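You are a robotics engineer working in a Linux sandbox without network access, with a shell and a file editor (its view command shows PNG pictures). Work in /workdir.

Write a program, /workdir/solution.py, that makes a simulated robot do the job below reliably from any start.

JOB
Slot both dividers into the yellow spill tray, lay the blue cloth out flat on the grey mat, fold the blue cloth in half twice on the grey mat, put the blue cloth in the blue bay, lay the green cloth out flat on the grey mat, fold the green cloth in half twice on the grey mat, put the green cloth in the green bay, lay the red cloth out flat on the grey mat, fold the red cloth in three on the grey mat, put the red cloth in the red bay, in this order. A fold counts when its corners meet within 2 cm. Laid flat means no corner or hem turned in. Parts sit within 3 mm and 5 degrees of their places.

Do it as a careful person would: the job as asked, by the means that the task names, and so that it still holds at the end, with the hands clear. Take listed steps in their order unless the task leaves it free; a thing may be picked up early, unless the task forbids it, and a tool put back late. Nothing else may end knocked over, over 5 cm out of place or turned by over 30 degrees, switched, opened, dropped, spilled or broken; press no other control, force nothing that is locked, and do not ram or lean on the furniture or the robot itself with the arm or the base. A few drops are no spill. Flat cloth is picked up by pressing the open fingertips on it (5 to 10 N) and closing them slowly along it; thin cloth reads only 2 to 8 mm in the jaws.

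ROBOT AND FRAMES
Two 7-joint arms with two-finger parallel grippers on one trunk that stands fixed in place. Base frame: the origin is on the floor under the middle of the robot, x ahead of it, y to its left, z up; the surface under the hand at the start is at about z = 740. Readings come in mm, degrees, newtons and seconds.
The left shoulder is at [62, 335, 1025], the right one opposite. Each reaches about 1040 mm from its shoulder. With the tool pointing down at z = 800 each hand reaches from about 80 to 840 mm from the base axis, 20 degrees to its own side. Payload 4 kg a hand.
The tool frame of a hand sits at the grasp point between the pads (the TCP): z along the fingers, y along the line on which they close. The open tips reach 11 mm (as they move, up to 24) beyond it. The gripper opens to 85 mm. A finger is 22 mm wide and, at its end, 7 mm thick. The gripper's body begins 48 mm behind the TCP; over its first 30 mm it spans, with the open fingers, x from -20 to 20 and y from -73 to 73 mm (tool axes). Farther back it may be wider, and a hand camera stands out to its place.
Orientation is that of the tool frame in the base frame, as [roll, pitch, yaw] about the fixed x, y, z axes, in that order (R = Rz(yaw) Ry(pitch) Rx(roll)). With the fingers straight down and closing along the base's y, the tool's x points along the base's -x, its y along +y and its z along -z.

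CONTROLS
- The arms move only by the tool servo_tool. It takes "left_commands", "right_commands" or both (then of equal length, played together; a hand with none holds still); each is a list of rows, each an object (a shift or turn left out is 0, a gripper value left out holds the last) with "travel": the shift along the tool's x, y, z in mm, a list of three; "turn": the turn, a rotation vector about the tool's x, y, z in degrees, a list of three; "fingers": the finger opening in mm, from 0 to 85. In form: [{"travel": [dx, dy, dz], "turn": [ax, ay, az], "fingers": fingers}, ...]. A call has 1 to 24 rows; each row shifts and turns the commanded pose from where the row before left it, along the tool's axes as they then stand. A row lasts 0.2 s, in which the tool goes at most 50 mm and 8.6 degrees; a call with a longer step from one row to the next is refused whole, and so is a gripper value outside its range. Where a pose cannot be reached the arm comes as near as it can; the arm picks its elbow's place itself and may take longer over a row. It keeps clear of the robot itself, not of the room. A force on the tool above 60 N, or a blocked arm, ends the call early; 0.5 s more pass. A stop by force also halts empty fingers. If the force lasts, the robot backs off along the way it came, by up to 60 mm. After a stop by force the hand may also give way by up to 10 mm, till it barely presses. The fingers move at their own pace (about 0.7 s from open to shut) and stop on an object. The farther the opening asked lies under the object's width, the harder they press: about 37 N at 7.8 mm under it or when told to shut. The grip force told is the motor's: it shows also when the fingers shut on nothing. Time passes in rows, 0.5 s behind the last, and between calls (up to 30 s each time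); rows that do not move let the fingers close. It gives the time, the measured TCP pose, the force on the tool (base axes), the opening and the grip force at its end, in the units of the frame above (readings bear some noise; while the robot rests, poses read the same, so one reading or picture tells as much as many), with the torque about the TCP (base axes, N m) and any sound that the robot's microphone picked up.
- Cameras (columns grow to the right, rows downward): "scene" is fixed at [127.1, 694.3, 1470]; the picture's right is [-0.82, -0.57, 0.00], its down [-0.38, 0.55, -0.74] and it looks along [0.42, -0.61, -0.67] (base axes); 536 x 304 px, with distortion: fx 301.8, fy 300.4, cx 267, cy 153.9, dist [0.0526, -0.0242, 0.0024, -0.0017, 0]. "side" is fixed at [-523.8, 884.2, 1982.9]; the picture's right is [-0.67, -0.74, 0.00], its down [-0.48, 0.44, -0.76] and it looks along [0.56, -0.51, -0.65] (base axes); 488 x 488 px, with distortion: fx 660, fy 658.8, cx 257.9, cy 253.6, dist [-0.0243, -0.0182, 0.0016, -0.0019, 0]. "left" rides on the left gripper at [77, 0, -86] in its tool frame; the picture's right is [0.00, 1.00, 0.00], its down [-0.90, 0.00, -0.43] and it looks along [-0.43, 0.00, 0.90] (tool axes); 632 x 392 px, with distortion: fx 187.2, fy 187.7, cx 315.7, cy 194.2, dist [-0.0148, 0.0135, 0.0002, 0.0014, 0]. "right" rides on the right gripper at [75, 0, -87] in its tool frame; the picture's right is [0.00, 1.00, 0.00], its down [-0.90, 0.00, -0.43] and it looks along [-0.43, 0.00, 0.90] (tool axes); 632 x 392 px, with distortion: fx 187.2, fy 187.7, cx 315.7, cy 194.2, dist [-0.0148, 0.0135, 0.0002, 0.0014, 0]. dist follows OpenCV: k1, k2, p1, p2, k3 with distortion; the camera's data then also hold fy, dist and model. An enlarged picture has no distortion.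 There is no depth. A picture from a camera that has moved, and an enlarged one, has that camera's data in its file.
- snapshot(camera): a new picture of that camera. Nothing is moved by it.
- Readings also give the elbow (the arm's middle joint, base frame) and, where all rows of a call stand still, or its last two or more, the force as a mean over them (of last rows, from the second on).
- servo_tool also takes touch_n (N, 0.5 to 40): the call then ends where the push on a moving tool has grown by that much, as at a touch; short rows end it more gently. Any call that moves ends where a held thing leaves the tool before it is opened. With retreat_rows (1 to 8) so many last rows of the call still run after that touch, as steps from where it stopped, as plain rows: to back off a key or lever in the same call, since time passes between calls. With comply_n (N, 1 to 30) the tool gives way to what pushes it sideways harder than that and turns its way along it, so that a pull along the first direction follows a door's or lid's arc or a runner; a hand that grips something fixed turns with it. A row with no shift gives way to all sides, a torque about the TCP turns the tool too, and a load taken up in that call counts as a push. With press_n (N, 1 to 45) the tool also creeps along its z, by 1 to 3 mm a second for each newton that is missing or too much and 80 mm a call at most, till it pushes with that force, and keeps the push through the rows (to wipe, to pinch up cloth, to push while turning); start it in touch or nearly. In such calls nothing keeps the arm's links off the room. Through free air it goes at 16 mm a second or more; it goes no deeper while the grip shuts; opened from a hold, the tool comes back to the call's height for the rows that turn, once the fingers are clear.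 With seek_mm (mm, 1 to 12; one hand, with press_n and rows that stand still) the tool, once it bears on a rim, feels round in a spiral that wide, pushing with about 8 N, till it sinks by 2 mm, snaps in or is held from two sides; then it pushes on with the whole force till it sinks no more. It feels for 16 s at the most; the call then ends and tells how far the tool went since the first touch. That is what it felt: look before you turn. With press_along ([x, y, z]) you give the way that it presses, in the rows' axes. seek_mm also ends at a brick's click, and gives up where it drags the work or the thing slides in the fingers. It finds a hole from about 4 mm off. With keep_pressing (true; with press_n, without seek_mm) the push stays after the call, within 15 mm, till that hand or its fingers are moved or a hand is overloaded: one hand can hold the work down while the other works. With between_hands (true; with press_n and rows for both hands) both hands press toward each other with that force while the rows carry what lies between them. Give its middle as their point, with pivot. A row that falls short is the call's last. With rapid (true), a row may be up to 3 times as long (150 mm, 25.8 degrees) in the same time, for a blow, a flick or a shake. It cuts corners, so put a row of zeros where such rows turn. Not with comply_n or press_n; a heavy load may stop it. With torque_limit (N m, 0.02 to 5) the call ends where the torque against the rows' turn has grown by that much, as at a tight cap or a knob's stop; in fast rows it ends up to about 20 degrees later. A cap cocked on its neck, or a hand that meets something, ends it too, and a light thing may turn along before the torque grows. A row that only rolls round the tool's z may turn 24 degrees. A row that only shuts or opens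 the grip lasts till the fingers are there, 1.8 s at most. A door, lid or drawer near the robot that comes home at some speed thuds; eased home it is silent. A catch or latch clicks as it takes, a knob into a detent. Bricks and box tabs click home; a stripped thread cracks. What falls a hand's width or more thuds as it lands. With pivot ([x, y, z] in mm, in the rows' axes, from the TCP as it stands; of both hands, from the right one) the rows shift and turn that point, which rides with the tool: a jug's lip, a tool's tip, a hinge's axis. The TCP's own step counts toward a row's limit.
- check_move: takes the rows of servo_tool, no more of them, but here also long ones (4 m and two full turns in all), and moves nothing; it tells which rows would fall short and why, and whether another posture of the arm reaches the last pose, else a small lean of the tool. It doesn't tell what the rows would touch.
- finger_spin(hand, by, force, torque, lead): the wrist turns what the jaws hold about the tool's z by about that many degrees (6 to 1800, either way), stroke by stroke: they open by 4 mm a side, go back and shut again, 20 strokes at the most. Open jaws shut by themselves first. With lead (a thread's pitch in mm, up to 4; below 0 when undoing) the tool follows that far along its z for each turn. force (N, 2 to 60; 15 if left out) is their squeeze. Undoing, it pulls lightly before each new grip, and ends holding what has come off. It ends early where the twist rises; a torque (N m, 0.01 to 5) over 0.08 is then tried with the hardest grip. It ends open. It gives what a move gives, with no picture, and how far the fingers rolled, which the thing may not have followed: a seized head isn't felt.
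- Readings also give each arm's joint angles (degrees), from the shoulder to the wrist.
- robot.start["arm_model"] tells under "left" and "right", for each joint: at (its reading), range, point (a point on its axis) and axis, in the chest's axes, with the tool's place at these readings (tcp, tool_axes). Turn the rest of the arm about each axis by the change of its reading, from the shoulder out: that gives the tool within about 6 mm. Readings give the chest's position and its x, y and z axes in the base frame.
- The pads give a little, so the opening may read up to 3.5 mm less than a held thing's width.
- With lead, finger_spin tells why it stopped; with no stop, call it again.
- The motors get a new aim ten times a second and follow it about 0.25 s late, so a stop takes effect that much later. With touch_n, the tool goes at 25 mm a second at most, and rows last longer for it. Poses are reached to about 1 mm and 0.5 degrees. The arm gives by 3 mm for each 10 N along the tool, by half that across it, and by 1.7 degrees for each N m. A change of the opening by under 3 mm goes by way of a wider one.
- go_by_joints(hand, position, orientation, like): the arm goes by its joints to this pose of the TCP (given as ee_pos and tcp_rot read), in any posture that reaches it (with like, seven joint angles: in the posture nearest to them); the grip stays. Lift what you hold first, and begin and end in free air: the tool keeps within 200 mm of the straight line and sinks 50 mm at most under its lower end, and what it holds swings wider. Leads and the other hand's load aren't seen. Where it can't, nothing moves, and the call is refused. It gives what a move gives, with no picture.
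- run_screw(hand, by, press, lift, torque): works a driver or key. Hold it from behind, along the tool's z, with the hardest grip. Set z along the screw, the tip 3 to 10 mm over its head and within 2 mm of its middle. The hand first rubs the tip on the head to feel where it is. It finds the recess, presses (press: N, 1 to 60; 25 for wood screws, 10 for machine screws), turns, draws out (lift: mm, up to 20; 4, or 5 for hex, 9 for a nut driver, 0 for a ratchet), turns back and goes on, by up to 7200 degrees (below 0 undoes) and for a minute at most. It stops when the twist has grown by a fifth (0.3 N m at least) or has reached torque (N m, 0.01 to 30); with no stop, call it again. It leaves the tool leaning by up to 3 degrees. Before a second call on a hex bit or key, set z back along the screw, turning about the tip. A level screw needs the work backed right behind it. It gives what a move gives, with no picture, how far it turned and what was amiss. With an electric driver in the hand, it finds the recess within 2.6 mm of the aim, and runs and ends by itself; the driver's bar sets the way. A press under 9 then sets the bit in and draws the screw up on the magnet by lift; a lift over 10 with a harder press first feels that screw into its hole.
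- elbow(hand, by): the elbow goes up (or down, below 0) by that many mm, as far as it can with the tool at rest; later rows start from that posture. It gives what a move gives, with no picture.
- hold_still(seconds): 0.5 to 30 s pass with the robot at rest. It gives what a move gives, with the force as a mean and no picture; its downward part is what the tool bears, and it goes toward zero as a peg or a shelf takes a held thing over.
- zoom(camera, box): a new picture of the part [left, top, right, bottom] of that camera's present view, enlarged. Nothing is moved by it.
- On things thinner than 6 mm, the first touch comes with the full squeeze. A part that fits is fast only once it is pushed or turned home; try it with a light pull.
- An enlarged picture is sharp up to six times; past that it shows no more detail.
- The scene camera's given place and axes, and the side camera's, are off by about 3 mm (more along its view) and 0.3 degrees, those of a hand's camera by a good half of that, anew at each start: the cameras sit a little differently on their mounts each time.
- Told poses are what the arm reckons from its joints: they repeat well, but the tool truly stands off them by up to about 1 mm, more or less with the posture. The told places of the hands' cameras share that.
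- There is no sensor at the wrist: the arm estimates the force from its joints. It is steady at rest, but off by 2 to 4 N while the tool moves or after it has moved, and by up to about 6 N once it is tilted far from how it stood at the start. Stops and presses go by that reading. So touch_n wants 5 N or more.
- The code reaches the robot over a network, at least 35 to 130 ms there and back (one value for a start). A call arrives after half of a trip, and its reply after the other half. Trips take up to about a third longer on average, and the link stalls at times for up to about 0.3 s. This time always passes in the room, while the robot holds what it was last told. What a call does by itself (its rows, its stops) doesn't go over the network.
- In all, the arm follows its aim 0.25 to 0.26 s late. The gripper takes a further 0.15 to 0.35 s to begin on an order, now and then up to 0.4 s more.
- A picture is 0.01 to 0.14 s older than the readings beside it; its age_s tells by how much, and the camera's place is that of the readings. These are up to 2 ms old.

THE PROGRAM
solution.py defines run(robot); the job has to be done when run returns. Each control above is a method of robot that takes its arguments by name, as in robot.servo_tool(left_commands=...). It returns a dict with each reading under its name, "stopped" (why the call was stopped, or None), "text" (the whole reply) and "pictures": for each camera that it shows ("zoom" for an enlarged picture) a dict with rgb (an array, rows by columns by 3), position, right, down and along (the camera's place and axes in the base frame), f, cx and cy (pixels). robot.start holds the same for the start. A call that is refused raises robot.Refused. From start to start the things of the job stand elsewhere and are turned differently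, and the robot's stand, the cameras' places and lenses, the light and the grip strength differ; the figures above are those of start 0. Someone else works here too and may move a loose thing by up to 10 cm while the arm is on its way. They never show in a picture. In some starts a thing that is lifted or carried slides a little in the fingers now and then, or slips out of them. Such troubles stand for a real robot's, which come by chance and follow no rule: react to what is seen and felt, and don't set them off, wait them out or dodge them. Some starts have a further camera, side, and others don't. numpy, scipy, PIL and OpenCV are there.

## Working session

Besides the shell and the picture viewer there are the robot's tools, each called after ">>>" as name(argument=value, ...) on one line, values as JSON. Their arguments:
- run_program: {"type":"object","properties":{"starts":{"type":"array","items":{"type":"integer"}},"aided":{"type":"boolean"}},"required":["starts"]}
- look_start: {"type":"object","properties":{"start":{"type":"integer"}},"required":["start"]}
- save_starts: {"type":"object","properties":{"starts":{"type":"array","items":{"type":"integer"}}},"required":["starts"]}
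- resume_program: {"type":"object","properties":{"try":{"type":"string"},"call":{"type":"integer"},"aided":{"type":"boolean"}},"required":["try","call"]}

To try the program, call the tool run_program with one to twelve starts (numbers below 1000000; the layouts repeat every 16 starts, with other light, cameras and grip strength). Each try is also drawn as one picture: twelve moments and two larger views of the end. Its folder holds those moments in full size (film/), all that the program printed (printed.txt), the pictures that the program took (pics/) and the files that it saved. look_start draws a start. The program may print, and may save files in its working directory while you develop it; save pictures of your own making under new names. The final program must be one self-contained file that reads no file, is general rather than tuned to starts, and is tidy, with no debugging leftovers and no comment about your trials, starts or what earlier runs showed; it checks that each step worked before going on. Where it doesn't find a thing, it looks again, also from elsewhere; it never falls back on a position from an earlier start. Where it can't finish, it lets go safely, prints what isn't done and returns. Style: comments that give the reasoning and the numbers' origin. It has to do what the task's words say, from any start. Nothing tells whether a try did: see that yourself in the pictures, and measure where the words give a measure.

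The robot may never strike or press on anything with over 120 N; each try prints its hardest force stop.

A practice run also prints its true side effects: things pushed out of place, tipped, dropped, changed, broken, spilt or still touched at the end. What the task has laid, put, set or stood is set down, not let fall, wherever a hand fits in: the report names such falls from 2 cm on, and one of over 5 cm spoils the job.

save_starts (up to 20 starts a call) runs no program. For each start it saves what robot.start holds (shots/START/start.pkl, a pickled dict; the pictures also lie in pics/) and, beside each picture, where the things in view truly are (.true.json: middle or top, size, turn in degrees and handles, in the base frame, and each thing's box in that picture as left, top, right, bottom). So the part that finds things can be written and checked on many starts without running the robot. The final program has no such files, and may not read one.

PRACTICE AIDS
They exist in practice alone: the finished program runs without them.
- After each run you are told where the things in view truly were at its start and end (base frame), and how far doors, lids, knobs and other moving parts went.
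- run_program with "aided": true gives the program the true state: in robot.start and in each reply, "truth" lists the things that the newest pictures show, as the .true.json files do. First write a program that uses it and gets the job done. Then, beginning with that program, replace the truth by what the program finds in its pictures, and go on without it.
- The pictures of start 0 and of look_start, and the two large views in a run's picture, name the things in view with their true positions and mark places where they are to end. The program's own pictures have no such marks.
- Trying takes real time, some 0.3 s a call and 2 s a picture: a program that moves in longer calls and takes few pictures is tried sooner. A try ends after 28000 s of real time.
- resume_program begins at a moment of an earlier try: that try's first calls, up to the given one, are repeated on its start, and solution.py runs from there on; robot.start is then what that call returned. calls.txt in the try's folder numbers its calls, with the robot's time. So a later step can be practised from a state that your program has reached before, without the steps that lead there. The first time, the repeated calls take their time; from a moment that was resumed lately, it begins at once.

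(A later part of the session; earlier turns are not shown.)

```bash
cd /workdir && cat dev/old4_d_cloth.py
```

```text
# ---------------------------------------------------------------- handling cloth

P = dict(tol=14., tries=2, short2=7., short3=5., stow_bite=38., stow_held=32., bite=38., held=32., side1=14., side2=22., tilt=3., force=7., apex=0.75, spread_tilt=4., pin=13., slant=30.)


def tip_pose(point, z, rot):
    """The pose with the shut fingertips over the point and their lowest edge at height z."""
    return vec(point, z + 11 * abs(rot[2, 0]) + 7 * abs(rot[2, 1])) - TIP * rot[:, 2], rot


class Grip:
    """A pinch: the open jaws come down with their middle at `first` and shut at `point`, along
    `inward`. With a tilt, the finger on the side away from `inward` is the lower one."""

    def __init__(self, first, point, inward, width, tilt=0., lean_cost=0.5):
        self.first, self.point, self.inward, self.width = first, point, inward, width
        self.tilt, self.lean_cost = tilt, lean_cost


def pleat(point, across):
    """Both fingers on the cloth. The crease that this leaves runs into the cloth and lies down again."""
    return Grip(point, point, across, 38.)


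def hem_grip(edge, inward, pinned=False, bite=None, lean_cost=0.5):
    """A pinch square to an edge, with the outer finger on the table beside it. The plain one draws
    the top layer toward the edge. In the pinned one the inner finger stays put while the outer
    one shoves all layers into the jaws, and the rest of the cloth lies still."""
    bite = bite or P['bite']
    first = edge + (bite - 8) / 2 * inward
    return Grip(first, edge + bite * inward if pinned else first, inward, bite + 8, P['tilt'] if pinned else 2., lean_cost)


class Cloth:
    def __init__(self, rig, room, colour):
        self.rig, self.room, self.colour, self.size = rig, room, colour, vec(CLOTHS[colour])
        self.mat, self.z = room.mat, MAT_TOP
        self.place = self.held = None
        self.ahead = X

    # -- looking

    def view(self, place, radius, height):
        """The outline, if the cloth lies about there and is wholly in view."""
        rig = self.rig
        for _ in range(3):
            centre = vec(place, MAT_TOP + height)
            self.room.present('left', rig.view_pose('left', centre, 400, 0))
            shape = find_cloth(rig.close_up('left', ring(centre, radius, MAT_TOP)), self.colour, centre, self.mat, self.room.over_tray)
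            if shape is None:
                break
            self.place = place = (shape.outline.min(0) + shape.outline.max(0)) / 2
            if shape.whole:
                return shape
            radius = max(radius + 40, 195)
        return None

    def look(self, radius=195., height=1.):
        known = [] if self.place is None else [self.place]
        spots = self.room.search(lambda pic: spot_cloth(pic, self.colour, self.room.over_tray), self.mat + vec(150, 230))
        for place in itertools.chain(known, spots):
            shape = self.view(place, radius, height)
            if shape is not None:
                return shape
        raise Trouble('the %s cloth is not to be seen' % self.colour)

    # -- planning and doing one move of the cloth

    def ways(self, hand, grip, track):
        """All ways in which the hand can take the grip and follow the track of (place, height over
        the mat, swing about the vertical): a list of (cost, poses, bodies)."""
        rig, found = self.rig, []
        # The hand leans only about the closing line, so that both fingers touch.
        for side, lean in itertools.product((90, -90), (0, 8, -8, 16, -16, 24, -24, 32, -32)):
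            spin = heading(grip.inward) + side
            rot = tipped(grip.tilt, heading(grip.inward)) @ hand_down(spin, lean, spin)
            poses, cost, swung = [tip_pose(grip.point, self.z, rot)], grip.lean_cost * abs(lean), 0
            bodies = [body(rig.chain[hand], *poses[0])]
            for xy, height, swing, *slant in track:
                if bodies[-1] is None:
                    break
                turned = (tipped(*slant) if slant else np.eye(3)) @ turn_about(UP, swing) @ rot
                for extra in (0, 8, -8, 16, -16, 24, -24):
                    pose = tip_pose(xy, self.z + height, tipped(extra, rig.outward(hand, xy)) @ turned)
                    spheres = body(rig.chain[hand], *pose)
                    if spheres is not None:
                        break
                # The wrist must not have to go round the other way, which would wring the cloth.
                wrung = abs(rig.tilt_and_spin(hand, *pose)[3] - rig.tilt_and_spin(hand, *poses[-1])[3] - swing + swung) > 120
                poses.append(pose)
                bodies.append(None if wrung else spheres)
                cost, swung = cost + 0.15 * abs(extra), swing
            if bodies[-1] is not None:
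                found.append((cost, poses, bodies))
        return found

    def plan(self, choices):
        """The best of the choices, each (cost, {hand: (grip, track)}, anything), as
        ({hand: (grip, poses)}, anything); or None."""
        best, least = None, np.inf
        for cost, jobs, note in sorted(choices, key=lambda c: c[0]):
            if cost >= least:
                break
            for ways in itertools.product(*(self.ways(h, *job) for h, job in jobs.items())):
                total = cost + sum(w[0] for w in ways)
                if total >= least:
                    continue
                room = min(map(clearance, ways[0][2], ways[1][2])) if len(ways) == 2 else 50
                total += max(30 - room, 0)
                if room > 15 and total < least:
                    best, least = ({h: (jobs[h][0], w[1]) for h, w in zip(jobs, ways)}, note), total
        return best

    def work_jaws(self, jobs, start, end, shifts, force):
        """With the fingertips pressed on the cloth, go from one opening to another while the hands shift."""
        rig = self.rig
        # The push must have built up before the fingers begin to move.
        rig.play({h: [{'fingers': float(start[h])}] * 8 for h in jobs}, press_n=force)
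        for _ in range(4):
            left = {h: (end - rig.gap(h)) / (end - start[h]) for h in jobs}
            count = max(int(max(abs(end - rig.gap(h)) for h in jobs) // 4), 1)
            rows = {h: [{'fingers': float(f), 'travel': (rig.rot(h).T @ vec(shifts[h], 0) * left[h] / count).tolist()}
                        for f in np.linspace(min(rig.gap(h), 85), end, count + 1)[1:]] * any(map(norm, shifts.values())) + [{'fingers': float(end)}]
                    for h in jobs}
            # A call may end early where cloth slips about between the fingers.
            if not rig.play(rows, press_n=force):
                return

    def pinch(self, jobs):
        rig = self.rig
        widths = {h: grip.width for h, (grip, _) in jobs.items()}
        shoves = {h: grip.point - grip.first for h, (grip, _) in jobs.items()}
        firsts = {h: (poses[0][0] - vec(shoves[h], -1), poses[0][1]) for h, (_, poses) in jobs.items()}
        if self.room.approach(firsts, widths):
            self.work_jaws(jobs, widths, 0, shoves, P['force'])
            # Empty jaws read 0.1 mm or less, a single hem 1.6 or more.
            if all(rig.gap(h) > 0.5 for h in jobs):
                return True
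            rig.set_fingers(jobs, 30)
        rig.move({h: (rig.pos(h) + 70 * UP, None) for h in jobs})
        return False

    def carry(self, jobs, step):
        """Follow the tracks to their ends even if a hand loses its hold, so that nothing is let fall."""
        self.rig.follow({h: poses[1:] for h, (_, poses) in jobs.items()}, step)

    def spread(self, rots, points, aheads, layers):
        """Turn out the hem that lies ahead of each point: one finger pins the cloth there while
        the jaws open, and the other one goes forward, low over the cloth."""
        rig, ways = self.rig, {}
        for h, rot in rots.items():
            level = unit(vec(-normal(aheads[h]), 0) * (rot[:2, 2] @ -normal(aheads[h])) + rot[2, 2] * UP)
            closing = vec(aheads[h], 0) * np.sign(rot[:2, 1] @ aheads[h])
            rot = tipped(P['spread_tilt'], heading(aheads[h])) @ np.column_stack([np.cross(closing, level), closing, level])
            ways[h] = [tip_pose(points[h], self.z + 2 * layers + z, rot) for z in (30, 1)]
        rig.move({h: way[0] for h, way in ways.items()})
        rig.set_fingers(ways, 0)
        rig.move({h: way[1] for h, way in ways.items()}, step=25)
        self.work_jaws(ways, dict.fromkeys(ways, 0), 52, {h: 26 * aheads[h] for h in ways}, 5.)
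        rig.move({h: (rig.pos(h) + 70 * UP, None) for h in ways})

    def let_go(self, jobs, ahead, layers):
        """Let the held hem fall forward and spread it, since it keeps the crease of the pinch."""
        rig = self.rig
        tips = {h: (rig.pos(h) + TIP * rig.rot(h)[:, 2])[:2] for h in jobs}
        rig.move({h: (rig.pos(h) + vec(12 * ahead, 0), None) for h in jobs}, step=3, fingers=28)
        rig.move({h: (rig.pos(h) + 28 * UP, None) for h in jobs})
        self.spread({h: rig.rot(h) for h in jobs}, {h: tips[h] - P['pin'] * ahead for h in jobs}, dict.fromkeys(jobs, ahead), layers)

    # -- laying out

    def drag_out(self, point, across):
        """Lift the cloth by one place till it hangs free, and trail it across the mat."""
        x, choices = np.clip(self.mat[0], 400, 450), []
        for turned, (hand, side) in itertools.product((0, 45, -45, 90), (('left', 1), ('right', -1))):
            grip = pleat(point, along(heading(across) + turned))
            swing = wrap(-heading(grip.inward), 180)
            path = ((330, norm(self.size)), (20, 90), (-120, 8)) if side > 0 else ((-190, norm(self.size) + 10), (60, 100), (200, 8))
            track = [(point, 150, 0)] + [(vec(x, self.mat[1] + y), z, swing) for y, z in path]
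            choices.append((abs(turned) / 2 + 40 * (side < 0), {hand: (grip, track)}, None))
        plan = self.plan(choices)
        if plan is None:
            return False
        if self.pinch(plan[0]):
            self.carry(plan[0], 42)
            hand = next(iter(plan[0]))
            self.rig.set_fingers([hand], 40)
            self.rig.move({hand: (self.rig.pos(hand) + 75 * UP, None)})
            self.place, self.held = self.mat + 45 * Y, self.rig.pos(hand)[:2]
        return True

    def lay(self, grips, spacing, hem):
        """Lift the cloth by two places of a hem, the first at a corner and the second `spacing` mm
        along it, and trail it onto the mat. `hem` is the hem's length if both are at corners.
        The cloth is turned over by this, so that the pinched hem ends on top, where it can be spread."""
        choices, e = [], unit(grips[1].point - grips[0].point)
        inward = normal(e) * np.sign(normal(e) @ (grips[0].inward + grips[1].inward))
        for (ahead, cost), order, turns in itertools.product(((-Y, 0), (X, 8), (-X, 16)), (HANDS, HANDS[::-1]), (0, 1)):
            swing = wrap(heading(ahead) - heading(inward))
            swing -= turns * 360 * np.sign(swing)
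            # The mat is longer along y, and so the cloth is to lie.
            wide, deep = self.size[::-1] if ahead[0] else self.size
            if abs(swing) > 190 or (hem and hem != wide):
                continue
            onward = turn_about(UP, swing)[:2, :2] @ e
            first = self.mat - (spacing if hem else wide - 28) / 2 * onward
            hang = (self.size.sum() - hem if hem else np.hypot(self.size.max(), self.size.max() - spacing)) - 25
            back, end = (185 if ahead[0] else 240), deep / 2 - P['held']
            jobs, middle = {}, (grips[0].point + grips[1].point) / 2
            for h, grip, line in zip(order, grips, (first, first + spacing * onward)):
                # Half way to the mat, the hem has made half of its swing.
                halfway = (middle + first + spacing / 2 * onward - back * ahead) / 2 + turn_about(UP, swing / 2)[:2, :2] @ (grip.point - middle)
                twist = wrap(heading(inward) - heading(grip.inward))
                jobs[h] = grip, [(grip.point, 140, 0), (halfway, hang + 30, (swing + twist) / 2)] + [
                    (line + s * ahead, z, swing + twist) for s, z in (
                        (-back, hang + 30), (20 - back, hang - 5), (end - 70, 50), (end - 30, 20), (end, 5))]
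            choices.append((0.1 * abs(swing) + cost * (2 if self.size[0] != self.size[1] else 1), jobs, ahead))
        plan = self.plan(choices)
        if plan is None:
            return False
        if self.pinch(plan[0]):
            self.carry(plan[0], 42)
            self.let_go(*plan, 1)
            self.place, self.ahead = self.mat, plan[1]
        return True

    def hem_length(self, length):
        return self.size[np.abs(self.size - length).argmin()]

    def hems(self, shape):
        """The pairs of grips on a hem that the outline offers: (merit, grips, spacing, hem)."""
        found, count = [], len(shape.outline)
        if shape.area > 0.85 * self.size.prod():
            for k in range(4):
                a, b = shape.quad[k], shape.quad[(k + 1) % 4]
                e, hem = unit(b - a), self.hem_length(shape.sides[k] + 6)
                beside = np.abs((shape.outline - a) @ normal(e)) < 5
                flaws = shape.missing[k] + shape.missing[(k + 1) % 4] + abs(shape.sides[k] - hem) + 100 * np.mean(shape.shadow[beside])
                points = [shape.outline[np.linalg.norm(shape.outline - p, axis=1).argmin()] for p in (a + 15 * e, b - 15 * e)]
                found.append((450 - 4 * flaws, [hem_grip(p, normal(e)) for p in points], norm(points[0] - points[1]), hem))
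        own = [c for c in shape.corners if c['doubt'] < 1.8]
        for corner, way in itertools.product(own, (-1, 1)):
            def grips(distance):
                at = (corner['index'] + way * np.array([14, int(distance)])) % count
                line = shape.outline[shape.span(corner['index'], 14 * way, int(distance) * way)]
                return [hem_grip(shape.outline[i], shape.inward[i]) for i in at], np.linalg.norm(np.diff(line[::12], axis=0), axis=1).mean() * len(line) / 12
            for other in own:
                distance = (other['index'] - corner['index']) * way % count
                hem = self.hem_length(distance + 6)
                if abs(distance - hem) < 24 and corner['hems'][way] > distance - 25:
                    found.append((420 - 70 * (corner['doubt'] + other['doubt']), *grips(distance - 14), hem))
            for distance in range(min(corner['hems'][way] - 10, 235), 100, -30):
                found.append((distance + 50 - 100 * max(corner['doubt'], 0.6), *grips(distance), None))
        return sorted(found, key=lambda f: -f[0])

    def flaws(self, shape):
        """By how many mm the outline departs from the flat cloth's: (along its sides, at each corner)."""
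        quad = shape.edge(X)
        sides = np.linalg.norm(np.roll(quad, -1, 0) - quad, axis=1)
        return np.abs(sides - self.size[[1, 0, 1, 0]]).max(), shape.missing

    def on_mat(self, shape):
        return (np.abs(shape.outline - self.mat) < MAT / 2 + 2).all()

    def smooth(self, spots):
        """Spread each of the (corner, outward) with the hand that is nearer."""
        for corner, out in spots:
            grip = pleat(corner - 50 * out, out)
            plan = self.plan([(abs(self.rig.chain[h].shoulder[1] - corner[1]) / 20, {h: (grip, [(corner - 24 * out, 5, 0)])}, h) for h in HANDS])
            if plan:
                hand = plan[1]
                pos, rot = plan[0][hand][1][0]
                if self.room.approach({hand: (pos + 35 * UP, rot)}, {hand: 0}):
                    self.spread({hand: rot}, {hand: grip.point}, {hand: out}, 1)

    def lay_flat(self):
        smoothed, dragged = False, False
        for _ in range(12):
            shape = self.look()
            sides, corners = self.flaws(shape)
            if sides < 18 and self.on_mat(shape) and shape.area > 0.92 * self.size.prod():
                if sides < 15 and corners.max() < (10 if smoothed else 6):
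                    return shape
                if not smoothed:
                    self.smooth([(q, unit(q - shape.centre)) for q, m in zip(shape.quad, corners) if m > 5])
                    smoothed = True
                    continue
            smoothed = False
            if dragged:
                # What hung lowest is a corner of the cloth's own, and what was held is bunched up.
                for corner in shape.corners:
                    distance = norm(corner['tip'] - self.held)
                    corner['doubt'] *= 0.5 if distance > 0.82 * norm(self.size) else 2 if distance < 50 else 1
            # Dragging by one corner again and again rolls the cloth up, so after it any hem will do.
            hems = [h for h in self.hems(shape) if h[0] > (-50 if dragged else 50)]
            dragged = not any(self.lay(*h[1:]) for h in hems[:8])
            if dragged:
                for corner in sorted(shape.corners, key=lambda c: c['doubt']):
                    way = max((-1, 1), key=corner['hems'].get)
                    at = (corner['index'] + 48 * way) % len(shape.outline)
                    if self.drag_out(shape.outline[at] + 14 * shape.inward[at], normal(shape.inward[at])):
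                        break
        raise Trouble('the %s cloth does not lie flat' % self.colour)

    # -- folding and stowing

    def fold(self, a, b, to_a, to_b, layers, double=None):
        """Take the edge a-b (the cloth lies to its left) over to to_a-to_b, where `layers` will then lie."""
        e, to_e = unit(b - a), unit(to_b - to_a)
        swing, reach = wrap(heading(to_e) - heading(e)), norm(to_a + to_b - a - b) / 2
        spread = norm(b - a) / 2 - (P['side1'] if double is None else P['side2'])
        jobs = []
        for offset in (-spread, spread):
            edge = (a + b) / 2 + offset * e
            # Of two layers, a leaning finger lets the lower hem slip through; at the crease (far side) that does no harm.
            grip = hem_grip(edge, normal(e), True, lean_cost=3 if double is not None and offset * e @ double > 0 else 0.5)
            end = (to_a + to_b) / 2 + offset * to_e - P['held'] * normal(to_e)
            low = 2 * layers + 4
            jobs.append((grip, [(grip.point + share * (end - grip.point), z, swing * share)
                                for share, z in ((0.08, 30), (0.5, P['apex'] * reach / 2), (0.9, low + 22), (1, low))]))
        plan = self.plan([(0, dict(zip(order, jobs)), normal(to_e)) for order in (HANDS, HANDS[::-1])])
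        if plan is None or not self.pinch(plan[0]):
            return False
        self.carry(plan[0], 25)
        self.let_go(*plan, layers)
        return True

    def iron(self, a, b, layers):
        """Press the crease a-b (the cloth lies to its left) sharp with the open fingertips, so that the layers keep their places."""
        e, rig = unit(b - a), self.rig
        points = [p + 7 * normal(e) for p in ([(a + b) / 2] if norm(b - a) < 200 else [a + 58 * e, b - 58 * e])]
        for point in points:
            grip = Grip(point, point, e, 80.)
            plan = self.plan([(norm(rig.pos(h)[:2] - point) / 20, {h: (grip, [])}, h) for h in HANDS])
            if plan:
                hand = plan[1]
                pos, rot = plan[0][hand][1][0]
                # Opened this wide, the fingers are 10 mm shorter.
                if self.room.approach({hand: (pos + (2 * layers - 5) * UP, rot)}, {hand: grip.width}):
                    rig.set_fingers([hand], *[grip.width] * 8, press_n=12)
                rig.move({hand: (rig.pos(hand) + 70 * UP, None)})

    def fold_edge(self, shape, side, depth, layers, open_side=None):
        """Lay the edge that faces `side` so deep inside the opposite one. Returns the new outline, or None if it hasn't the due size."""
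        for _ in range(3):
            a, b, c, d = shape.edge(side)
            folded = self.fold(a, b, d + depth * unit(a - d), c + depth * unit(b - c), layers, open_side)
            shape = self.look(170, layers + 1)
            if folded:
                due = vec(norm(b - a), (norm(d - a) + depth) / 2)
                return shape if np.abs(shape.extent(side) - due).max() < P['tol'] else None
        return None

    def fold_in_four(self, shape):
        first = self.ahead
        shape = self.fold_edge(shape, first, 0, 2)
        # One of the two creases is to face the tray, and the packet to lie abreast of its bay.
        second = -Y if first[0] else -X * np.sign(self.room.labels[self.colour][0])
        return shape and self.fold_edge(shape, second, P['short2'], 4, -first)

    def fold_in_three(self, shape):
        shape = self.fold_edge(shape, -Y, self.size[1] / 3 + P['short3'], 2)
        return shape and self.fold_edge(shape, Y, 0, 3)

    def slide_in(self, shape):
        """Draw the packet by the middle of its crease over the tray's wall into the bay behind it."""
        room, (a, b, _, d) = self.room, shape.edge(-Y)
        grip = hem_grip((a + b) / 2, normal(unit(b - a)), True, bite=P['stow_bite'], lean_cost=3)
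        (x, y), back, wall = room.labels[self.colour], room.tray[2] + 90, TRAY[1] / 2
        end, swing = y - norm(d - a) / 2 + P['stow_held'], wrap(back - heading(grip.inward))
        track = [(grip.point, 12, 0)] + [(room.in_tray(vec(x, y)), z, swing, slant, back) for y, z, slant in (
            (wall + 45, 40, 10), (wall + 10, 52, P['slant']), (wall - 40, 52, P['slant']), (end - 6, 42, P['slant'] / 2), (end - 6, 20, 0), (end, 12, 0))]
        return self.deliver([(0, {'right': (grip, track)}, None)])

    def lower_in(self, shape):
        """Lift the strip by one end and trail it along its bay, the same side up."""
        choices, bay = [], self.room.in_tray(self.room.labels[self.colour])
        for side, way in itertools.product((X, -X), (1, -1)):
            a, b, _, d = shape.edge(side)
            inward, length, ahead = normal(unit(b - a)), norm(d - a), way * along(self.room.tray[2])
            grip = hem_grip((a + b) / 2, inward, True, lean_cost=3)
            hang, floor, swing = length - P['held'], FLOOR - MAT_TOP, wrap(heading(ahead) - heading(-inward))
            end, tail = bay + (length / 2 - P['held'] + 5) * ahead, bay - (length / 2 + 8) * ahead
            track = [(grip.point + 0.3 * hang * inward, 0.7 * hang, 0), (grip.point + 0.8 * hang * inward, hang + 65, 0),
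                     (tail, hang + 65, swing), (tail, floor + hang + 5, swing)]
            track += [(end - hang * s * ahead, floor + 8 + hang * z, swing) for s, z in ((0.75, 0.85), (0.3, 0.4), (0, 0))]
            choices.append((0.1 * abs(swing), {'right': (grip, track)}, None))
        return self.deliver(choices)

    def deliver(self, choices):
        plan = self.plan(choices)
        if plan is None or not self.pinch(plan[0]):
            return False
        self.carry(plan[0], 25)
        self.rig.set_fingers(plan[0], 30)
        self.rig.move({'right': (self.rig.pos('right') + 90 * UP, None)}, step=30)
        return True

    def seen_in_bay(self):
        rig, room = self.rig, self.room
        centre = vec(room.in_tray(room.labels[self.colour]), FLOOR + 6)
        room.present('right', rig.view_pose('right', centre, 360, 0))
        return find_cloth(rig.close_up('right', ring(centre, 170, FLOOR)), self.colour, centre, self.mat)

    def put_away(self):
        square = self.size[0] == self.size[1]
        for _ in range(P['tries']):
            shape = (self.fold_in_four if square else self.fold_in_three)(self.lay_flat())
            for _ in range(3 * bool(shape)):
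                if (self.slide_in if square else self.lower_in)(shape):
                    return self.seen_in_bay()
                shape = self.look(170, 5)
        raise Trouble('the %s cloth is not folded' % self.colour)
```

```bash
cd /workdir && cat dev/b_cloth_see.py dev/c_room.py dev/xroom.py dev/x17.py dev/x16.py dev/dbg.py dev/b.sh
```

```text
# ---------------------------------------------------------------- seeing cloth

def tints(rgb):
    """Log colour ratios red/green and blue/green, with the cast of the white and grey surfaces taken out."""
    logs = np.log(cv2.GaussianBlur(rgb.astype(np.float32), (0, 0), 0.7) + 6)
    ratios = np.stack([logs[..., 0] - logs[..., 1], logs[..., 2] - logs[..., 1]], -1)
    plain = (np.abs(ratios) < 0.3).all(-1) & (rgb[..., 1] > 60) & (rgb.max(-1) < 250)
    return ratios - (np.median(ratios[plain], axis=0) if plain.sum() > 100 else 0)


def colour_strength(rgb, colour):
    """How strongly each pixel shows the colour: near 0 on table and mat, near 1 on the thing."""
    red, blue = np.moveaxis(tints(rgb), -1, 0)
    if colour == 'blue':
        return np.minimum((blue - red) / 1.1, np.minimum(-red / 0.45, blue / 0.25))
    if colour == 'green':
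        return np.minimum(-red / 0.6, -blue / 0.35)
    if colour == 'red':
        return np.minimum(red / 0.85, (red + 2 * blue) / 0.6)
    return np.minimum(-blue / 0.8, (red + 0.3) / 0.3) * (red < -blue)


def resample(points, spacing):
    closed = np.vstack([points, points[:1]])
    run = vec(0, np.cumsum(np.linalg.norm(np.diff(closed, axis=0), axis=1)))
    at = np.linspace(0, run[-1], max(int(run[-1] / spacing), 8), endpoint=False)
    return np.stack([np.interp(at, run, closed[:, k]) for k in (0, 1)], -1)


def fit_line(points):
    """Middle, direction (first point to last) and greatest deviation of the best line."""
    middle = points.mean(0)
    direction = np.linalg.svd(points - middle, full_matrices=False)[2][0]
    direction = direction * np.sign(direction @ (points[-1] - points[0]) + 1e-9)
    return middle, direction, np.abs((points - middle) @ normal(direction)).max()


def crossing(p, u, q, v):
    return p + u * ((q - p) @ normal(v)) / (u @ normal(v) + 1e-12)


class Shape:
    """A cloth's outline on the table: points 1 mm apart, counter-clockwise seen from above."""

    def __init__(self, plan, mask, mat):
        self.plan, self.mask = plan, mask
        contour = max(cv2.findContours(mask.astype(np.uint8), cv2.RETR_EXTERNAL, cv2.CHAIN_APPROX_NONE)[0], key=len)
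        points = ndimage.gaussian_filter1d(plan.to_mm(contour[:, 0]), 1.2, axis=0, mode='wrap')
        area = cv2.contourArea(points.astype(np.float32), True)
        self.outline = resample(points if area > 0 else points[::-1], 1.)
        self.area = abs(area)
        self.centre = plan.xy[mask].mean(0)
        tangent = np.roll(self.outline, -6, 0) - np.roll(self.outline, 6, 0)
        self.inward = np.stack([-tangent[:, 1], tangent[:, 0]], -1) / (np.linalg.norm(tangent, axis=1)[:, None] + 1e-9)
        self.shadow = self._shadow(mat)
        self.whole = plan.seen[ndimage.binary_dilation(mask, iterations=3)].all()
        self.corners = self._corners()
        self.quad = self._quad()
        self.sides = np.linalg.norm(np.roll(self.quad, -1, 0) - self.quad, axis=1)
        self.missing = np.linalg.norm(self.outline - self.quad[:, None], axis=2).min(1)

    def brightness(self, grid):
        return sample(self.plan.pic, np.dstack([grid, np.full(grid.shape[:2], self.plan.z)]))[0].astype(float).sum(-1) + 1

    def _shadow(self, mat):
        """How much darker the ground is just beside the outline than 15 mm out. A single layer
        lying flat casts next to no shadow; a fold stands some mm high and does."""
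        off_mat = (np.abs(self.plan.xy - mat[:2]) - MAT / 2).max(-1)
        grey = self.plan.rgb.astype(float).sum(-1) + 1
        free = self.plan.seen & (ndimage.distance_transform_edt(~self.mask) * self.plan.cell > 12)
        inside, outside = (grey[free & (np.abs(off_mat - d) < 4)] for d in (-9, 9))
        darker = np.median(inside) / np.median(outside) if min(len(inside), len(outside)) > 200 else 1.
        grid = self.outline[:, None] - vec(2.5, 3.5, 4.5, 14, 16, 18)[:, None] * self.inward[:, None]
        off_mat = (np.abs(grid - mat[:2]) - MAT / 2).max(-1)
        grey = self.brightness(grid) / np.where(off_mat < 0, darker, 1)
        shadow = 1 - grey[:, :3].mean(1) / np.median(grey[:, 3:], axis=1)
        # At the mat's border the ground's own brightness is in doubt.
        shadow[(np.abs(off_mat[:, [1, 4]]) < 4).any(1)] = 0.04
        return ndimage.median_filter(shadow, 21, mode='wrap')

    def span(self, index, start, end):
        return np.arange(index + start, index + end, np.sign(end - start)) % len(self.outline)

    def bend(self, reach):
        before, after = self.outline - np.roll(self.outline, reach, 0), np.roll(self.outline, -reach, 0) - self.outline
        return np.degrees(np.arctan2(before[:, 0] * after[:, 1] - before[:, 1] * after[:, 0], (before * after).sum(1)))

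    def _corners(self):
        """The outline's convex corners. The cloth's own are sharp right angles that cast no shadow;
        where a fold meets a hem, one side has a shadow or the angle is another."""
        bend = self.bend(8)
        turning = bend + self.bend(4)
        found = []
        for i in np.flatnonzero((turning == ndimage.maximum_filter1d(turning, 21, mode='wrap')) & (bend > 28)):
            (p, u, _), (q, v, _) = (fit_line(self.outline[self.span(i, 3 * w, 22 * w)]) for w in (-1, 1))
            tip = crossing(p, u, q, v)
            if norm(tip - self.outline[i]) > 12:
                tip = self.outline[i]
            angle = np.degrees(np.arccos(np.clip(u @ v, -1, 1)))
            blunt = np.linalg.norm(self.outline[self.span(i, -6, 7)] - tip, axis=1).min()
            shadow = max(self.shadow[(i + 17 * w) % len(bend)] for w in (-1, 1))
            hems = {}
            for w in (-1, 1):
                way = self.span(i, 12 * w, 330 * w)
                ends = (np.abs(bend[way]) > 24) | (self.shadow[way] > 0.16)
                hems[w] = 12 + int(np.argmax(ends) if ends.any() else len(way))
            doubt = max(abs(angle - 91) / 12, shadow / 0.1, blunt / 2.5, 22 / min(hems.values()))
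            found.append(dict(index=i, tip=tip, sides={-1: u, 1: v}, angle=angle, hems=hems, doubt=doubt))
        return found

    def _quad(self):
        """The four-sided figure that the middle parts of the outline's sides span, counter-clockwise."""
        quad = cv2.boxPoints(cv2.minAreaRect(self.outline.astype(np.float32))).astype(float)
        quad = quad if cv2.contourArea(quad.astype(np.float32), True) > 0 else quad[::-1]
        lines = []
        for a, b in zip(quad, np.roll(quad, -1, 0)):
            run, depth = (self.outline - a) @ unit(b - a) / norm(b - a), (self.outline - a) @ normal(unit(b - a))
            points = self.outline[(np.abs(run - 0.5) < 0.38) & (depth < 30) & (self.inward @ normal(unit(b - a)) > 0.7)]
            if len(points) < 20:
                return quad
            line = cv2.fitLine(points.astype(np.float32), cv2.DIST_HUBER, 1., 0.01, 0.01)[:, 0].astype(float)
            lines.append((line[2:], line[:2]))
        return np.array([crossing(*lines[k - 1], *lines[k]) for k in range(4)])

    def edge(self, direction):
        """The quad's corners, beginning with the two of the side that faces this way."""
        return np.roll(self.quad, -int(np.argmax((self.quad + np.roll(self.quad, -1, 0)) @ direction)), 0)

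    def extent(self, direction):
        """How far the outline spans along the side that faces this way, and square to it."""
        a, b = self.edge(direction)[:2]
        return np.ptp(self.outline @ np.column_stack([unit(b - a), normal(unit(b - a))]), axis=0)


def find_cloth(pic, colour, centre, mat, keep_out=None):
    """The largest patch of the colour round the centre, or None. keep_out masks places by their xy."""
    plan = Plan(pic, centre[:2] - 300, centre[:2] + 300, centre[2], 0.5)
    mask = (plan.map(colour_strength(pic['rgb'], colour)) > 0.42) & plan.seen
    if keep_out is not None:
        mask &= ~keep_out(plan.xy)
    mask = cv2.morphologyEx(mask.astype(np.uint8), cv2.MORPH_CLOSE, np.ones((5, 5)))
    labels, count = ndimage.label(ndimage.binary_fill_holes(mask))
    if not count:
        return None
    sizes = np.bincount(labels.ravel())[1:] * plan.cell ** 2
    # Even a tight heap covers a tenth of the cloth's area.
    return Shape(plan, labels == sizes.argmax() + 1, mat) if sizes.max() > 3000 else None


# ---------------------------------------------------------------- the workplace

class Room:
    """Where the mat, the tray and its bays are, and how the hands go about above them."""

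    def __init__(self, rig):
        self.rig = rig
        self.mat = self.tray = None
        self.labels = {}

    # -- going about

    def park(self, hand):
        """Beside the mat, out of the other hand's way and view."""
        middle = 0 if self.mat is None else self.mat[1]
        return vec(420, middle + (340 if hand == 'left' else -380), TABLE + 220), hand_down(0)

    def travel(self, poses, fingers=None):
        """Go to the poses through free air; a hand with none is parked."""
        rig = self.rig
        poses = {h: poses.get(h) or self.park(h) for h in HANDS}
        ways = {h: [pose] for h, pose in poses.items()}
        # Hands that are close together part before they turn, and turn before they come together.
        for end in ({h: (rig.pos(h), rig.rot(h)) for h in HANDS}, poses):
            between = (end['left'][0] - end['right'][0])[:2]
            if norm(between) < 200:
                for h, side in zip(HANDS, (1, -1)):
                    pos, rot = end[h]
                    places = [pos + vec(side * (a * unit(between) + b * Y), 20) for a, b in ((50, 50), (25, 70), (0, 70), (0, 0))]
                    ways[h].insert(-1, (next((p for p in places if rig.reaches(h, p, rot)), pos), rot))
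        return rig.move(ways, fingers=fingers)

    def present(self, hand, pose):
        """Bring the hand's camera to a view. The elbows wander as the arms work, and are put back up here."""
        poses = {h: pose if h == hand else self.park(h) for h in HANDS}
        self.travel(poses)
        for h in HANDS:
            if abs(self.rig.reply[h + '_joint angles'][2]) > 25:
                self.rig.reset_posture(h, *poses[h])

    def approach(self, poses, fingers):
        """Come down on the poses from above. Tells whether the hands got there."""
        rig = self.rig
        self.travel({h: (vec(pos[:2], max(pos[2], TABLE + 96)), rot) for h, (pos, rot) in poses.items()}, fingers)
        if any(norm((rig.pos(h) - pos)[:2]) > 8 for h, (pos, _) in poses.items()):
            return False
        rig.move(poses)
        return all(norm((rig.pos(h) - pos)[:2]) < 8 for h, (pos, _) in poses.items())

    # -- looking about

    def search(self, spot, near):
        """What spot(picture) finds in the wide views over the table, beginning at `near`; one by one."""
        views = [vec(x, y) for x in (420, 600, 790) for y in (-250, 230)]
        for point in [vec(near)] + sorted(views, key=lambda p: norm(p - near)):
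            hand = 'left' if point[1] > -60 else 'right'
            try:
                self.present(hand, self.rig.view_pose(hand, vec(point, TABLE), 450, 0))
            except Trouble:
                continue
            found = spot(self.rig.wide_view(hand))
            if found is not None:
                yield found

    def view_mat(self, place, side):
        self.present('left', self.rig.view_pose('left', vec(place[:2], MAT_TOP), 400, side))
        return spot_mat(self.rig.close_up('left', ring(place, 215, MAT_TOP)))

    def find_mat(self):
        """Two opposite views give the mat's true place, and so the error of the camera that is to measure the cloths."""
        rig = self.rig
        for place in self.search(spot_mat, vec(self.tray[0], self.tray[1] + TRAY[1])):
            first, second = (self.view_mat(place, rig.outward('left', place) + side) for side in (-90, 90))
            if first is not None and second is not None and norm(first - second) < 20:
                self.mat = (first + second)[:2] / 2
                rig.trim['left'] = rig.rot('left').T @ (vec(self.mat, MAT_TOP) - second)
                return
        raise Trouble('the mat is not to be seen')

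    def view_tray(self, place, side):
        """A picture of the whole tray from above, and the tray's place by it (None if it isn't there)."""
        rig = self.rig
        self.present('right', rig.view_pose('right', vec(place[:2], RIM), 360, side))
        pic = rig.close_up('right', block(place, vec(TRAY + 24, 0), RIM))
        guess = spot_tray(pic)
        place, share = fit_tray(pic, place if guess is None else guess)
        return pic, place[:3] if share > 0.7 else None

    def find_tray(self):
        """The camera sits a mm or two off its told place, which cancels between two opposite views.
        Returns the last picture and the tray's place as that shows it."""
        known = [] if self.tray is None else [self.tray]
        for place in itertools.chain(known, self.search(spot_tray, known[0][:2] if known else vec(450, -250))):
            first = self.view_tray(place, -90)[1]
            if first is not None:
                pic, second = self.view_tray(first, 90)
                if second is not None and norm(first - second) < 12:
                    self.tray = (first + second) / 2
                    return pic, second
        raise Trouble('the tray is not to be seen')

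    def read_labels(self, pic, seen):
        """Each bay has a label of its colour in its middle."""
        plan = Plan(pic, seen[:2] - TRAY / 2, seen[:2] + TRAY / 2, FLOOR, 1.)
        for colour in CLOTHS:
            points = largest_patch(plan, ndimage.binary_fill_holes(plan.map(colour_strength(pic['rgb'], colour)) > 0.42), 1000)
            if points is None:
                raise Trouble('the %s bay is not to be seen' % colour)
            self.labels[colour] = (points.mean(0) - seen[:2]) @ turn_about(UP, seen[2])[:2, :2]

    def in_tray(self, offset, tray=None):
        tray = self.tray if tray is None else tray
        return tray[:2] + turn_about(UP, tray[2])[:2, :2] @ offset

    def over_tray(self, xy):
        return (np.abs((xy - self.tray[:2]) @ turn_about(UP, self.tray[2])[:2, :2]) < TRAY / 2 + 4).all(-1)

    def survey(self):
        for h in HANDS:
            self.rig.reset_posture(h, *self.park(h))
        self.read_labels(*self.find_tray())
        self.find_mat()
def state(c, shape=None):
    K = tc(c); log('STATE', TRUTH[c + ' cloth']['lies_open'], TRUTH[c + ' cloth']['top_z'], 'edges', np.linalg.norm(K - np.roll(K, 1, 0), axis=1).round(), 'diag', round(norm(K[0] - K[2])), round(norm(K[1] - K[3])), K.astype(int).tolist())
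    if shape: log('SEEN', round(shape.area), shape.sides.round(), shape.missing.round(), shape.quad.round().astype(int).tolist(), 'EXT', shape.extent(X).round())
def op(s):
    TAG[0] = s; log('OP', s)
def make_rig(robot):
    dev_start(robot)
    if robot.start['time_s'] < 0.5: return Rig(robot)
    class S: pass
    s = S(); s.start = pickle.load(open('/workdir/shots/%d/start.pkl' % int(re.findall(r'start(\d+)', os.getcwd())[-1]), 'rb'))
    rig = Rig(s); rig.robot, rig.reply = robot, robot.start
    for f in glob.glob('/workdir/shots/%d/pics/*.true.json' % int(re.findall(r'start(\d+)', os.getcwd())[-1])):
        for t in json.load(open(f))['things']: TRUTH.setdefault(t['name'], t)
    return rig
def variant():
    n = 0
    while True:
        try: os.close(os.open('/tmp/var%d' % n, os.O_CREAT | os.O_EXCL)); return n
        except FileExistsError: n += 1

SIZES = CLOTHS
def hook(cls, name, before=None, after=None):
    f = getattr(cls, name)
    def g(self, *a, **k):
        if before: before(self, *a, **k)
        r = f(self, *a, **k)
        if after: after(self, r, *a, **k)
        return r
    setattr(cls, name, g)
hook(Cloth, 'look', after=lambda s, r, *a, **k: state(s.colour, r))
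hook(Cloth, 'plan', after=lambda s, r, *a: log('PLAN', r and [(h, round(np.degrees(np.arccos(min(-p[0][1][2, 2], 1))))) for h, (g, p) in r[0].items()], r and [round(np.degrees(np.arccos(min(-p[-1][1][2, 2], 1)))) for h, (g, p) in r[0].items()]))
hook(Cloth, 'lay', before=lambda s, g, d, hem: op('lay%d%s' % (d, 'W' if hem else '')))
hook(Cloth, 'drag_out', before=lambda s, *a: op('single'))
hook(Cloth, 'halve', before=lambda s, a: op('fold1'))
hook(Cloth, 'fold', before=lambda s, a, b, c, d, layers, *r: op('fold%d' % layers))
hook(Cloth, 'deliver', before=lambda s, *a: op('stow'))
hook(Cloth, 'seen_in_bay', after=lambda s, r: (state(s.colour, r), log('BAY', (tc(s.colour)[:, :2] - TRUTH[s.colour + ' bay']['top'][:2]).astype(int).tolist(), true('spill tray'))))
hook(Cloth, 'carry', after=lambda s, r, jobs, *a: intool(s.rig, s.colour, list(jobs)))

def peek(rig, name, point=None, radius=150, hands=()):
    """dev pictures: scene zoom round a point, and zooms of the fingertips"""
    old = TAG[0]; TAG[0] = name
    if point is not None:
        cam = SCENE[0]; uv = project(cam, np.vstack([ring(point, radius, point[2] - 40), ring(point, radius * .6, point[2] + 60)]))
        c = (uv.min(0) + uv.max(0)) / 2; hh = max(np.ptp(uv[:, 1]) / 2, np.ptp(uv[:, 0]) / 2 / 1.76); half = vec(hh * 1.76, hh)
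        c = np.clip(c, half, vec(cam['rgb'].shape[1::-1]) - half)
        rig.call('zoom', camera='scene', box=np.round(vec(c - half, c + half)).astype(int).tolist())
    for h in hands:
        p = rig.pos(h) + 20 * rig.rot(h)[:, 2]
        rig.close_up(h, np.array([p + 55 * s * a for s in (1, -1) for a in rig.rot(h).T[:2]]))
    TAG[0] = old
SCENE = [None]
_mk = make_rig
def make_rig(robot):
    rig = _mk(robot)
    st = robot.start if robot.start['time_s'] < 0.5 else pickle.load(open('/workdir/shots/%d/start.pkl' % (int(re.findall(r'start(\d+)', os.getcwd())[-1])), 'rb'))
    SCENE[0] = st['pictures']['scene']
    return rig

def profile(rig, room, point, toward, hand='left', radius=75, elev=22, dist=190, tag='prof'):
    """dev: low view looking along the heading `toward`; fingers below the view"""
    for el in (elev, elev + 8, elev + 16, elev + 24):
        d = vec(np.cos(np.radians(el)) * along(toward), -np.sin(np.radians(el)))
        for up in (0, 10, 20):
            rot = hand_down(toward + 180, 90 - el - 25 + up, toward) if up < 100 else None
            pos = point - dist * d - rot @ rig.mount[hand]['position']
            if rig.reaches(hand, pos, rot) and pos[2] > 775:
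                rig.move({hand: [(pos + 80 * UP, rot), (pos, rot)]}, fingers=85)
                old = TAG[0]; TAG[0] = tag
                rig.close_up(hand, np.array([point + s * vec(radius * normal(along(toward)), 15) for s in (1, -1)])); TAG[0] = old
                rig.move({hand: (pos + 100 * UP, None)})
                return
    log('no profile')
def side_pose(rig, hand, point, toward, el=28, dist=300):
    for e in (el, el + 8, el + 16, el + 24):
        d = vec(np.cos(np.radians(e)) * along(toward), -np.sin(np.radians(e)))
        for up in (5, -5, -15):
            for flip in (0, 180):
                rot = hand_down(toward + flip, 90 - e + (up if flip == 0 else -25 - up), toward)
                pos = point - dist * d - rot @ rig.mount[hand]['position']
                if rig.reaches(hand, pos, rot) and pos[2] > 790: return pos, rot
    raise Trouble('no side pose')
def shot(rig, hand, point, radius, tag):
    old = TAG[0]; TAG[0] = tag
    rig.close_up(hand, np.vstack([ring(point, radius, 741), point + 60 * UP])); TAG[0] = old

CUR = ['blue']
_call2 = Rig.call
def call3(self, control, **kw):
    r = _call2(self, control, **kw)
    if control == 'servo_tool' and CUR[0] and CUR[0] + ' cloth' in TRUTH: log('   K', tc(CUR[0]).astype(int).tolist())
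    return r
Rig.call = call3
def profiles(rig, room, s, views, tag):
    """dev: low views of the lying cloth from the left/right"""
    for hand, toward in views:
        pts = s.outline; edge = pts[(pts @ along(toward)).argmin()]
        point = vec(s.centre + along(toward) * ((edge - s.centre) @ along(toward)), 748)
        try: pose = side_pose(rig, hand, point, toward, el=22, dist=280)
        except Trouble: continue
        room.travel({hand: (pose[0] + 60 * UP, pose[1])}, {hand: 85}); rig.move({hand: pose})
        old = TAG[0]; TAG[0] = tag; r = np.ptp(pts @ normal(along(toward))) / 2 + 8
        rig.close_up(hand, np.array([point + k * vec(r * normal(along(toward)), 15) for k in (1, -1)])); TAG[0] = old
        rig.move({hand: (pose[0] + 100 * UP, None)})
def _pk(s, r, jobs, *a):
    if re.match('fold[234]', TAG[0]) and len(a) > 1 and a[1] in (1, 5, 6, 8): peek(s.rig, 'ph%d' % a[1], hands=list(jobs))
hook(Cloth, 'carry', after=_pk)
def run(robot):
    rig = make_rig(robot); room = Room(rig); CUR[0] = None; n = startno()
    op('survey'); room.survey(); P['ops'] = 5
    c = list(CLOTHS)[n % 3]
    op('begin ' + c); C = Cloth(rig, room, c); CUR[0] = c
    try: C.put_away()
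    except Trouble as e: log('!! TROUBLE', e)
    room.travel({})
def run(robot):
    rig = make_rig(robot); room = Room(rig); CUR[0] = None
    try:
        op('survey'); room.survey(); log('DIV trim', rig.trim['left'])
        for d in dividers(rig, room): d.slot_in()
        log('DIV DONE')
    except Trouble as e: log('DIV TROUBLE', e); print(e); return
    for c in CLOTHS:
        if rig.reply['time_s'] > 800: break
        op('begin ' + c); C = Cloth(rig, room, c); CUR[0] = c
        try: C.put_away()
        except Trouble as e: log('!! TROUBLE', e); print(e); break
    room.travel({})

# ======== DEV ONLY
import pickle, time, os, re, traceback, glob, json
np.set_printoptions(precision=1, suppress=True, linewidth=200)
TRUTH = {}; T0 = time.time(); NPIC = [0]; TAG = ['']
LOG = open('log.txt', 'w')
def log(*a):
    print('%4.0f' % (time.time() - T0), *a, file=LOG, flush=True)
_call = Rig.call
def call(self, control, **kw):
    r = _call(self, control, **kw)
    self.n = getattr(self, 'n', 0) + 1
    for t in r.get('truth') or []: TRUTH[t['name']] = t
    ex = [l for l in r['text'].split('\n') if not l.startswith(('left_', 'right_', 'chest', 'time_s', 'taken', 'stops so')) and 'joints allow' not in l and 'of its own' not in l and 'hardest press' not in l]
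    if control in ('zoom', 'snapshot'):
        pic = list(r['pictures'].values())[0]
        pickle.dump(dict(pic=pic, truth=r.get('truth'), tag=TAG[0], reply={k: v for k, v in self.reply.items() if k not in ('pictures', 'text', 'truth')}), open('p%03d.pkl' % self.n, 'wb'))
        log('#%d' % self.n, control, kw['camera'], TAG[0])
    else:
        hs = [h for h in HANDS if h + '_commands' in kw or kw.get('hand') == h]
        log('#%d' % self.n, 't=%.1f' % r['time_s'], {k: v for k, v in kw.items() if 'commands' not in k and k not in ('position', 'orientation', 'like')} or '', *['%s p=%s F=%s gap=%s q=%s' % (h[0].upper(), self.pos(h), self.force(h), self.gap(h), np.round(r[h + '_joint angles']).astype(int)) for h in hs], ('!! ' + ' | '.join(ex)) if ex else '')
    return r
Rig.call = call
def dev_start(robot):
    if 'arm_model' not in robot.start:
        log('resumed', list(robot.start))
    for t in robot.start.get('truth') or []: TRUTH[t['name']] = t
    log(os.getcwd())
def tc(c): return np.array(TRUTH[c + ' cloth']['own_corners'], float)
cd /workdir; cat dev/a_core.py dev/b_cloth_see.py dev/c_see.py dev/c_room.py dev/e_div.py dev/d_cloth.py dev/dbg.py dev/xlib.py dev/xroom.py dev/xdiv.py dev/$1.py > solution.py; (cd /tmp; python3 -c "exec(open('/workdir/solution.py').read())"); date
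```

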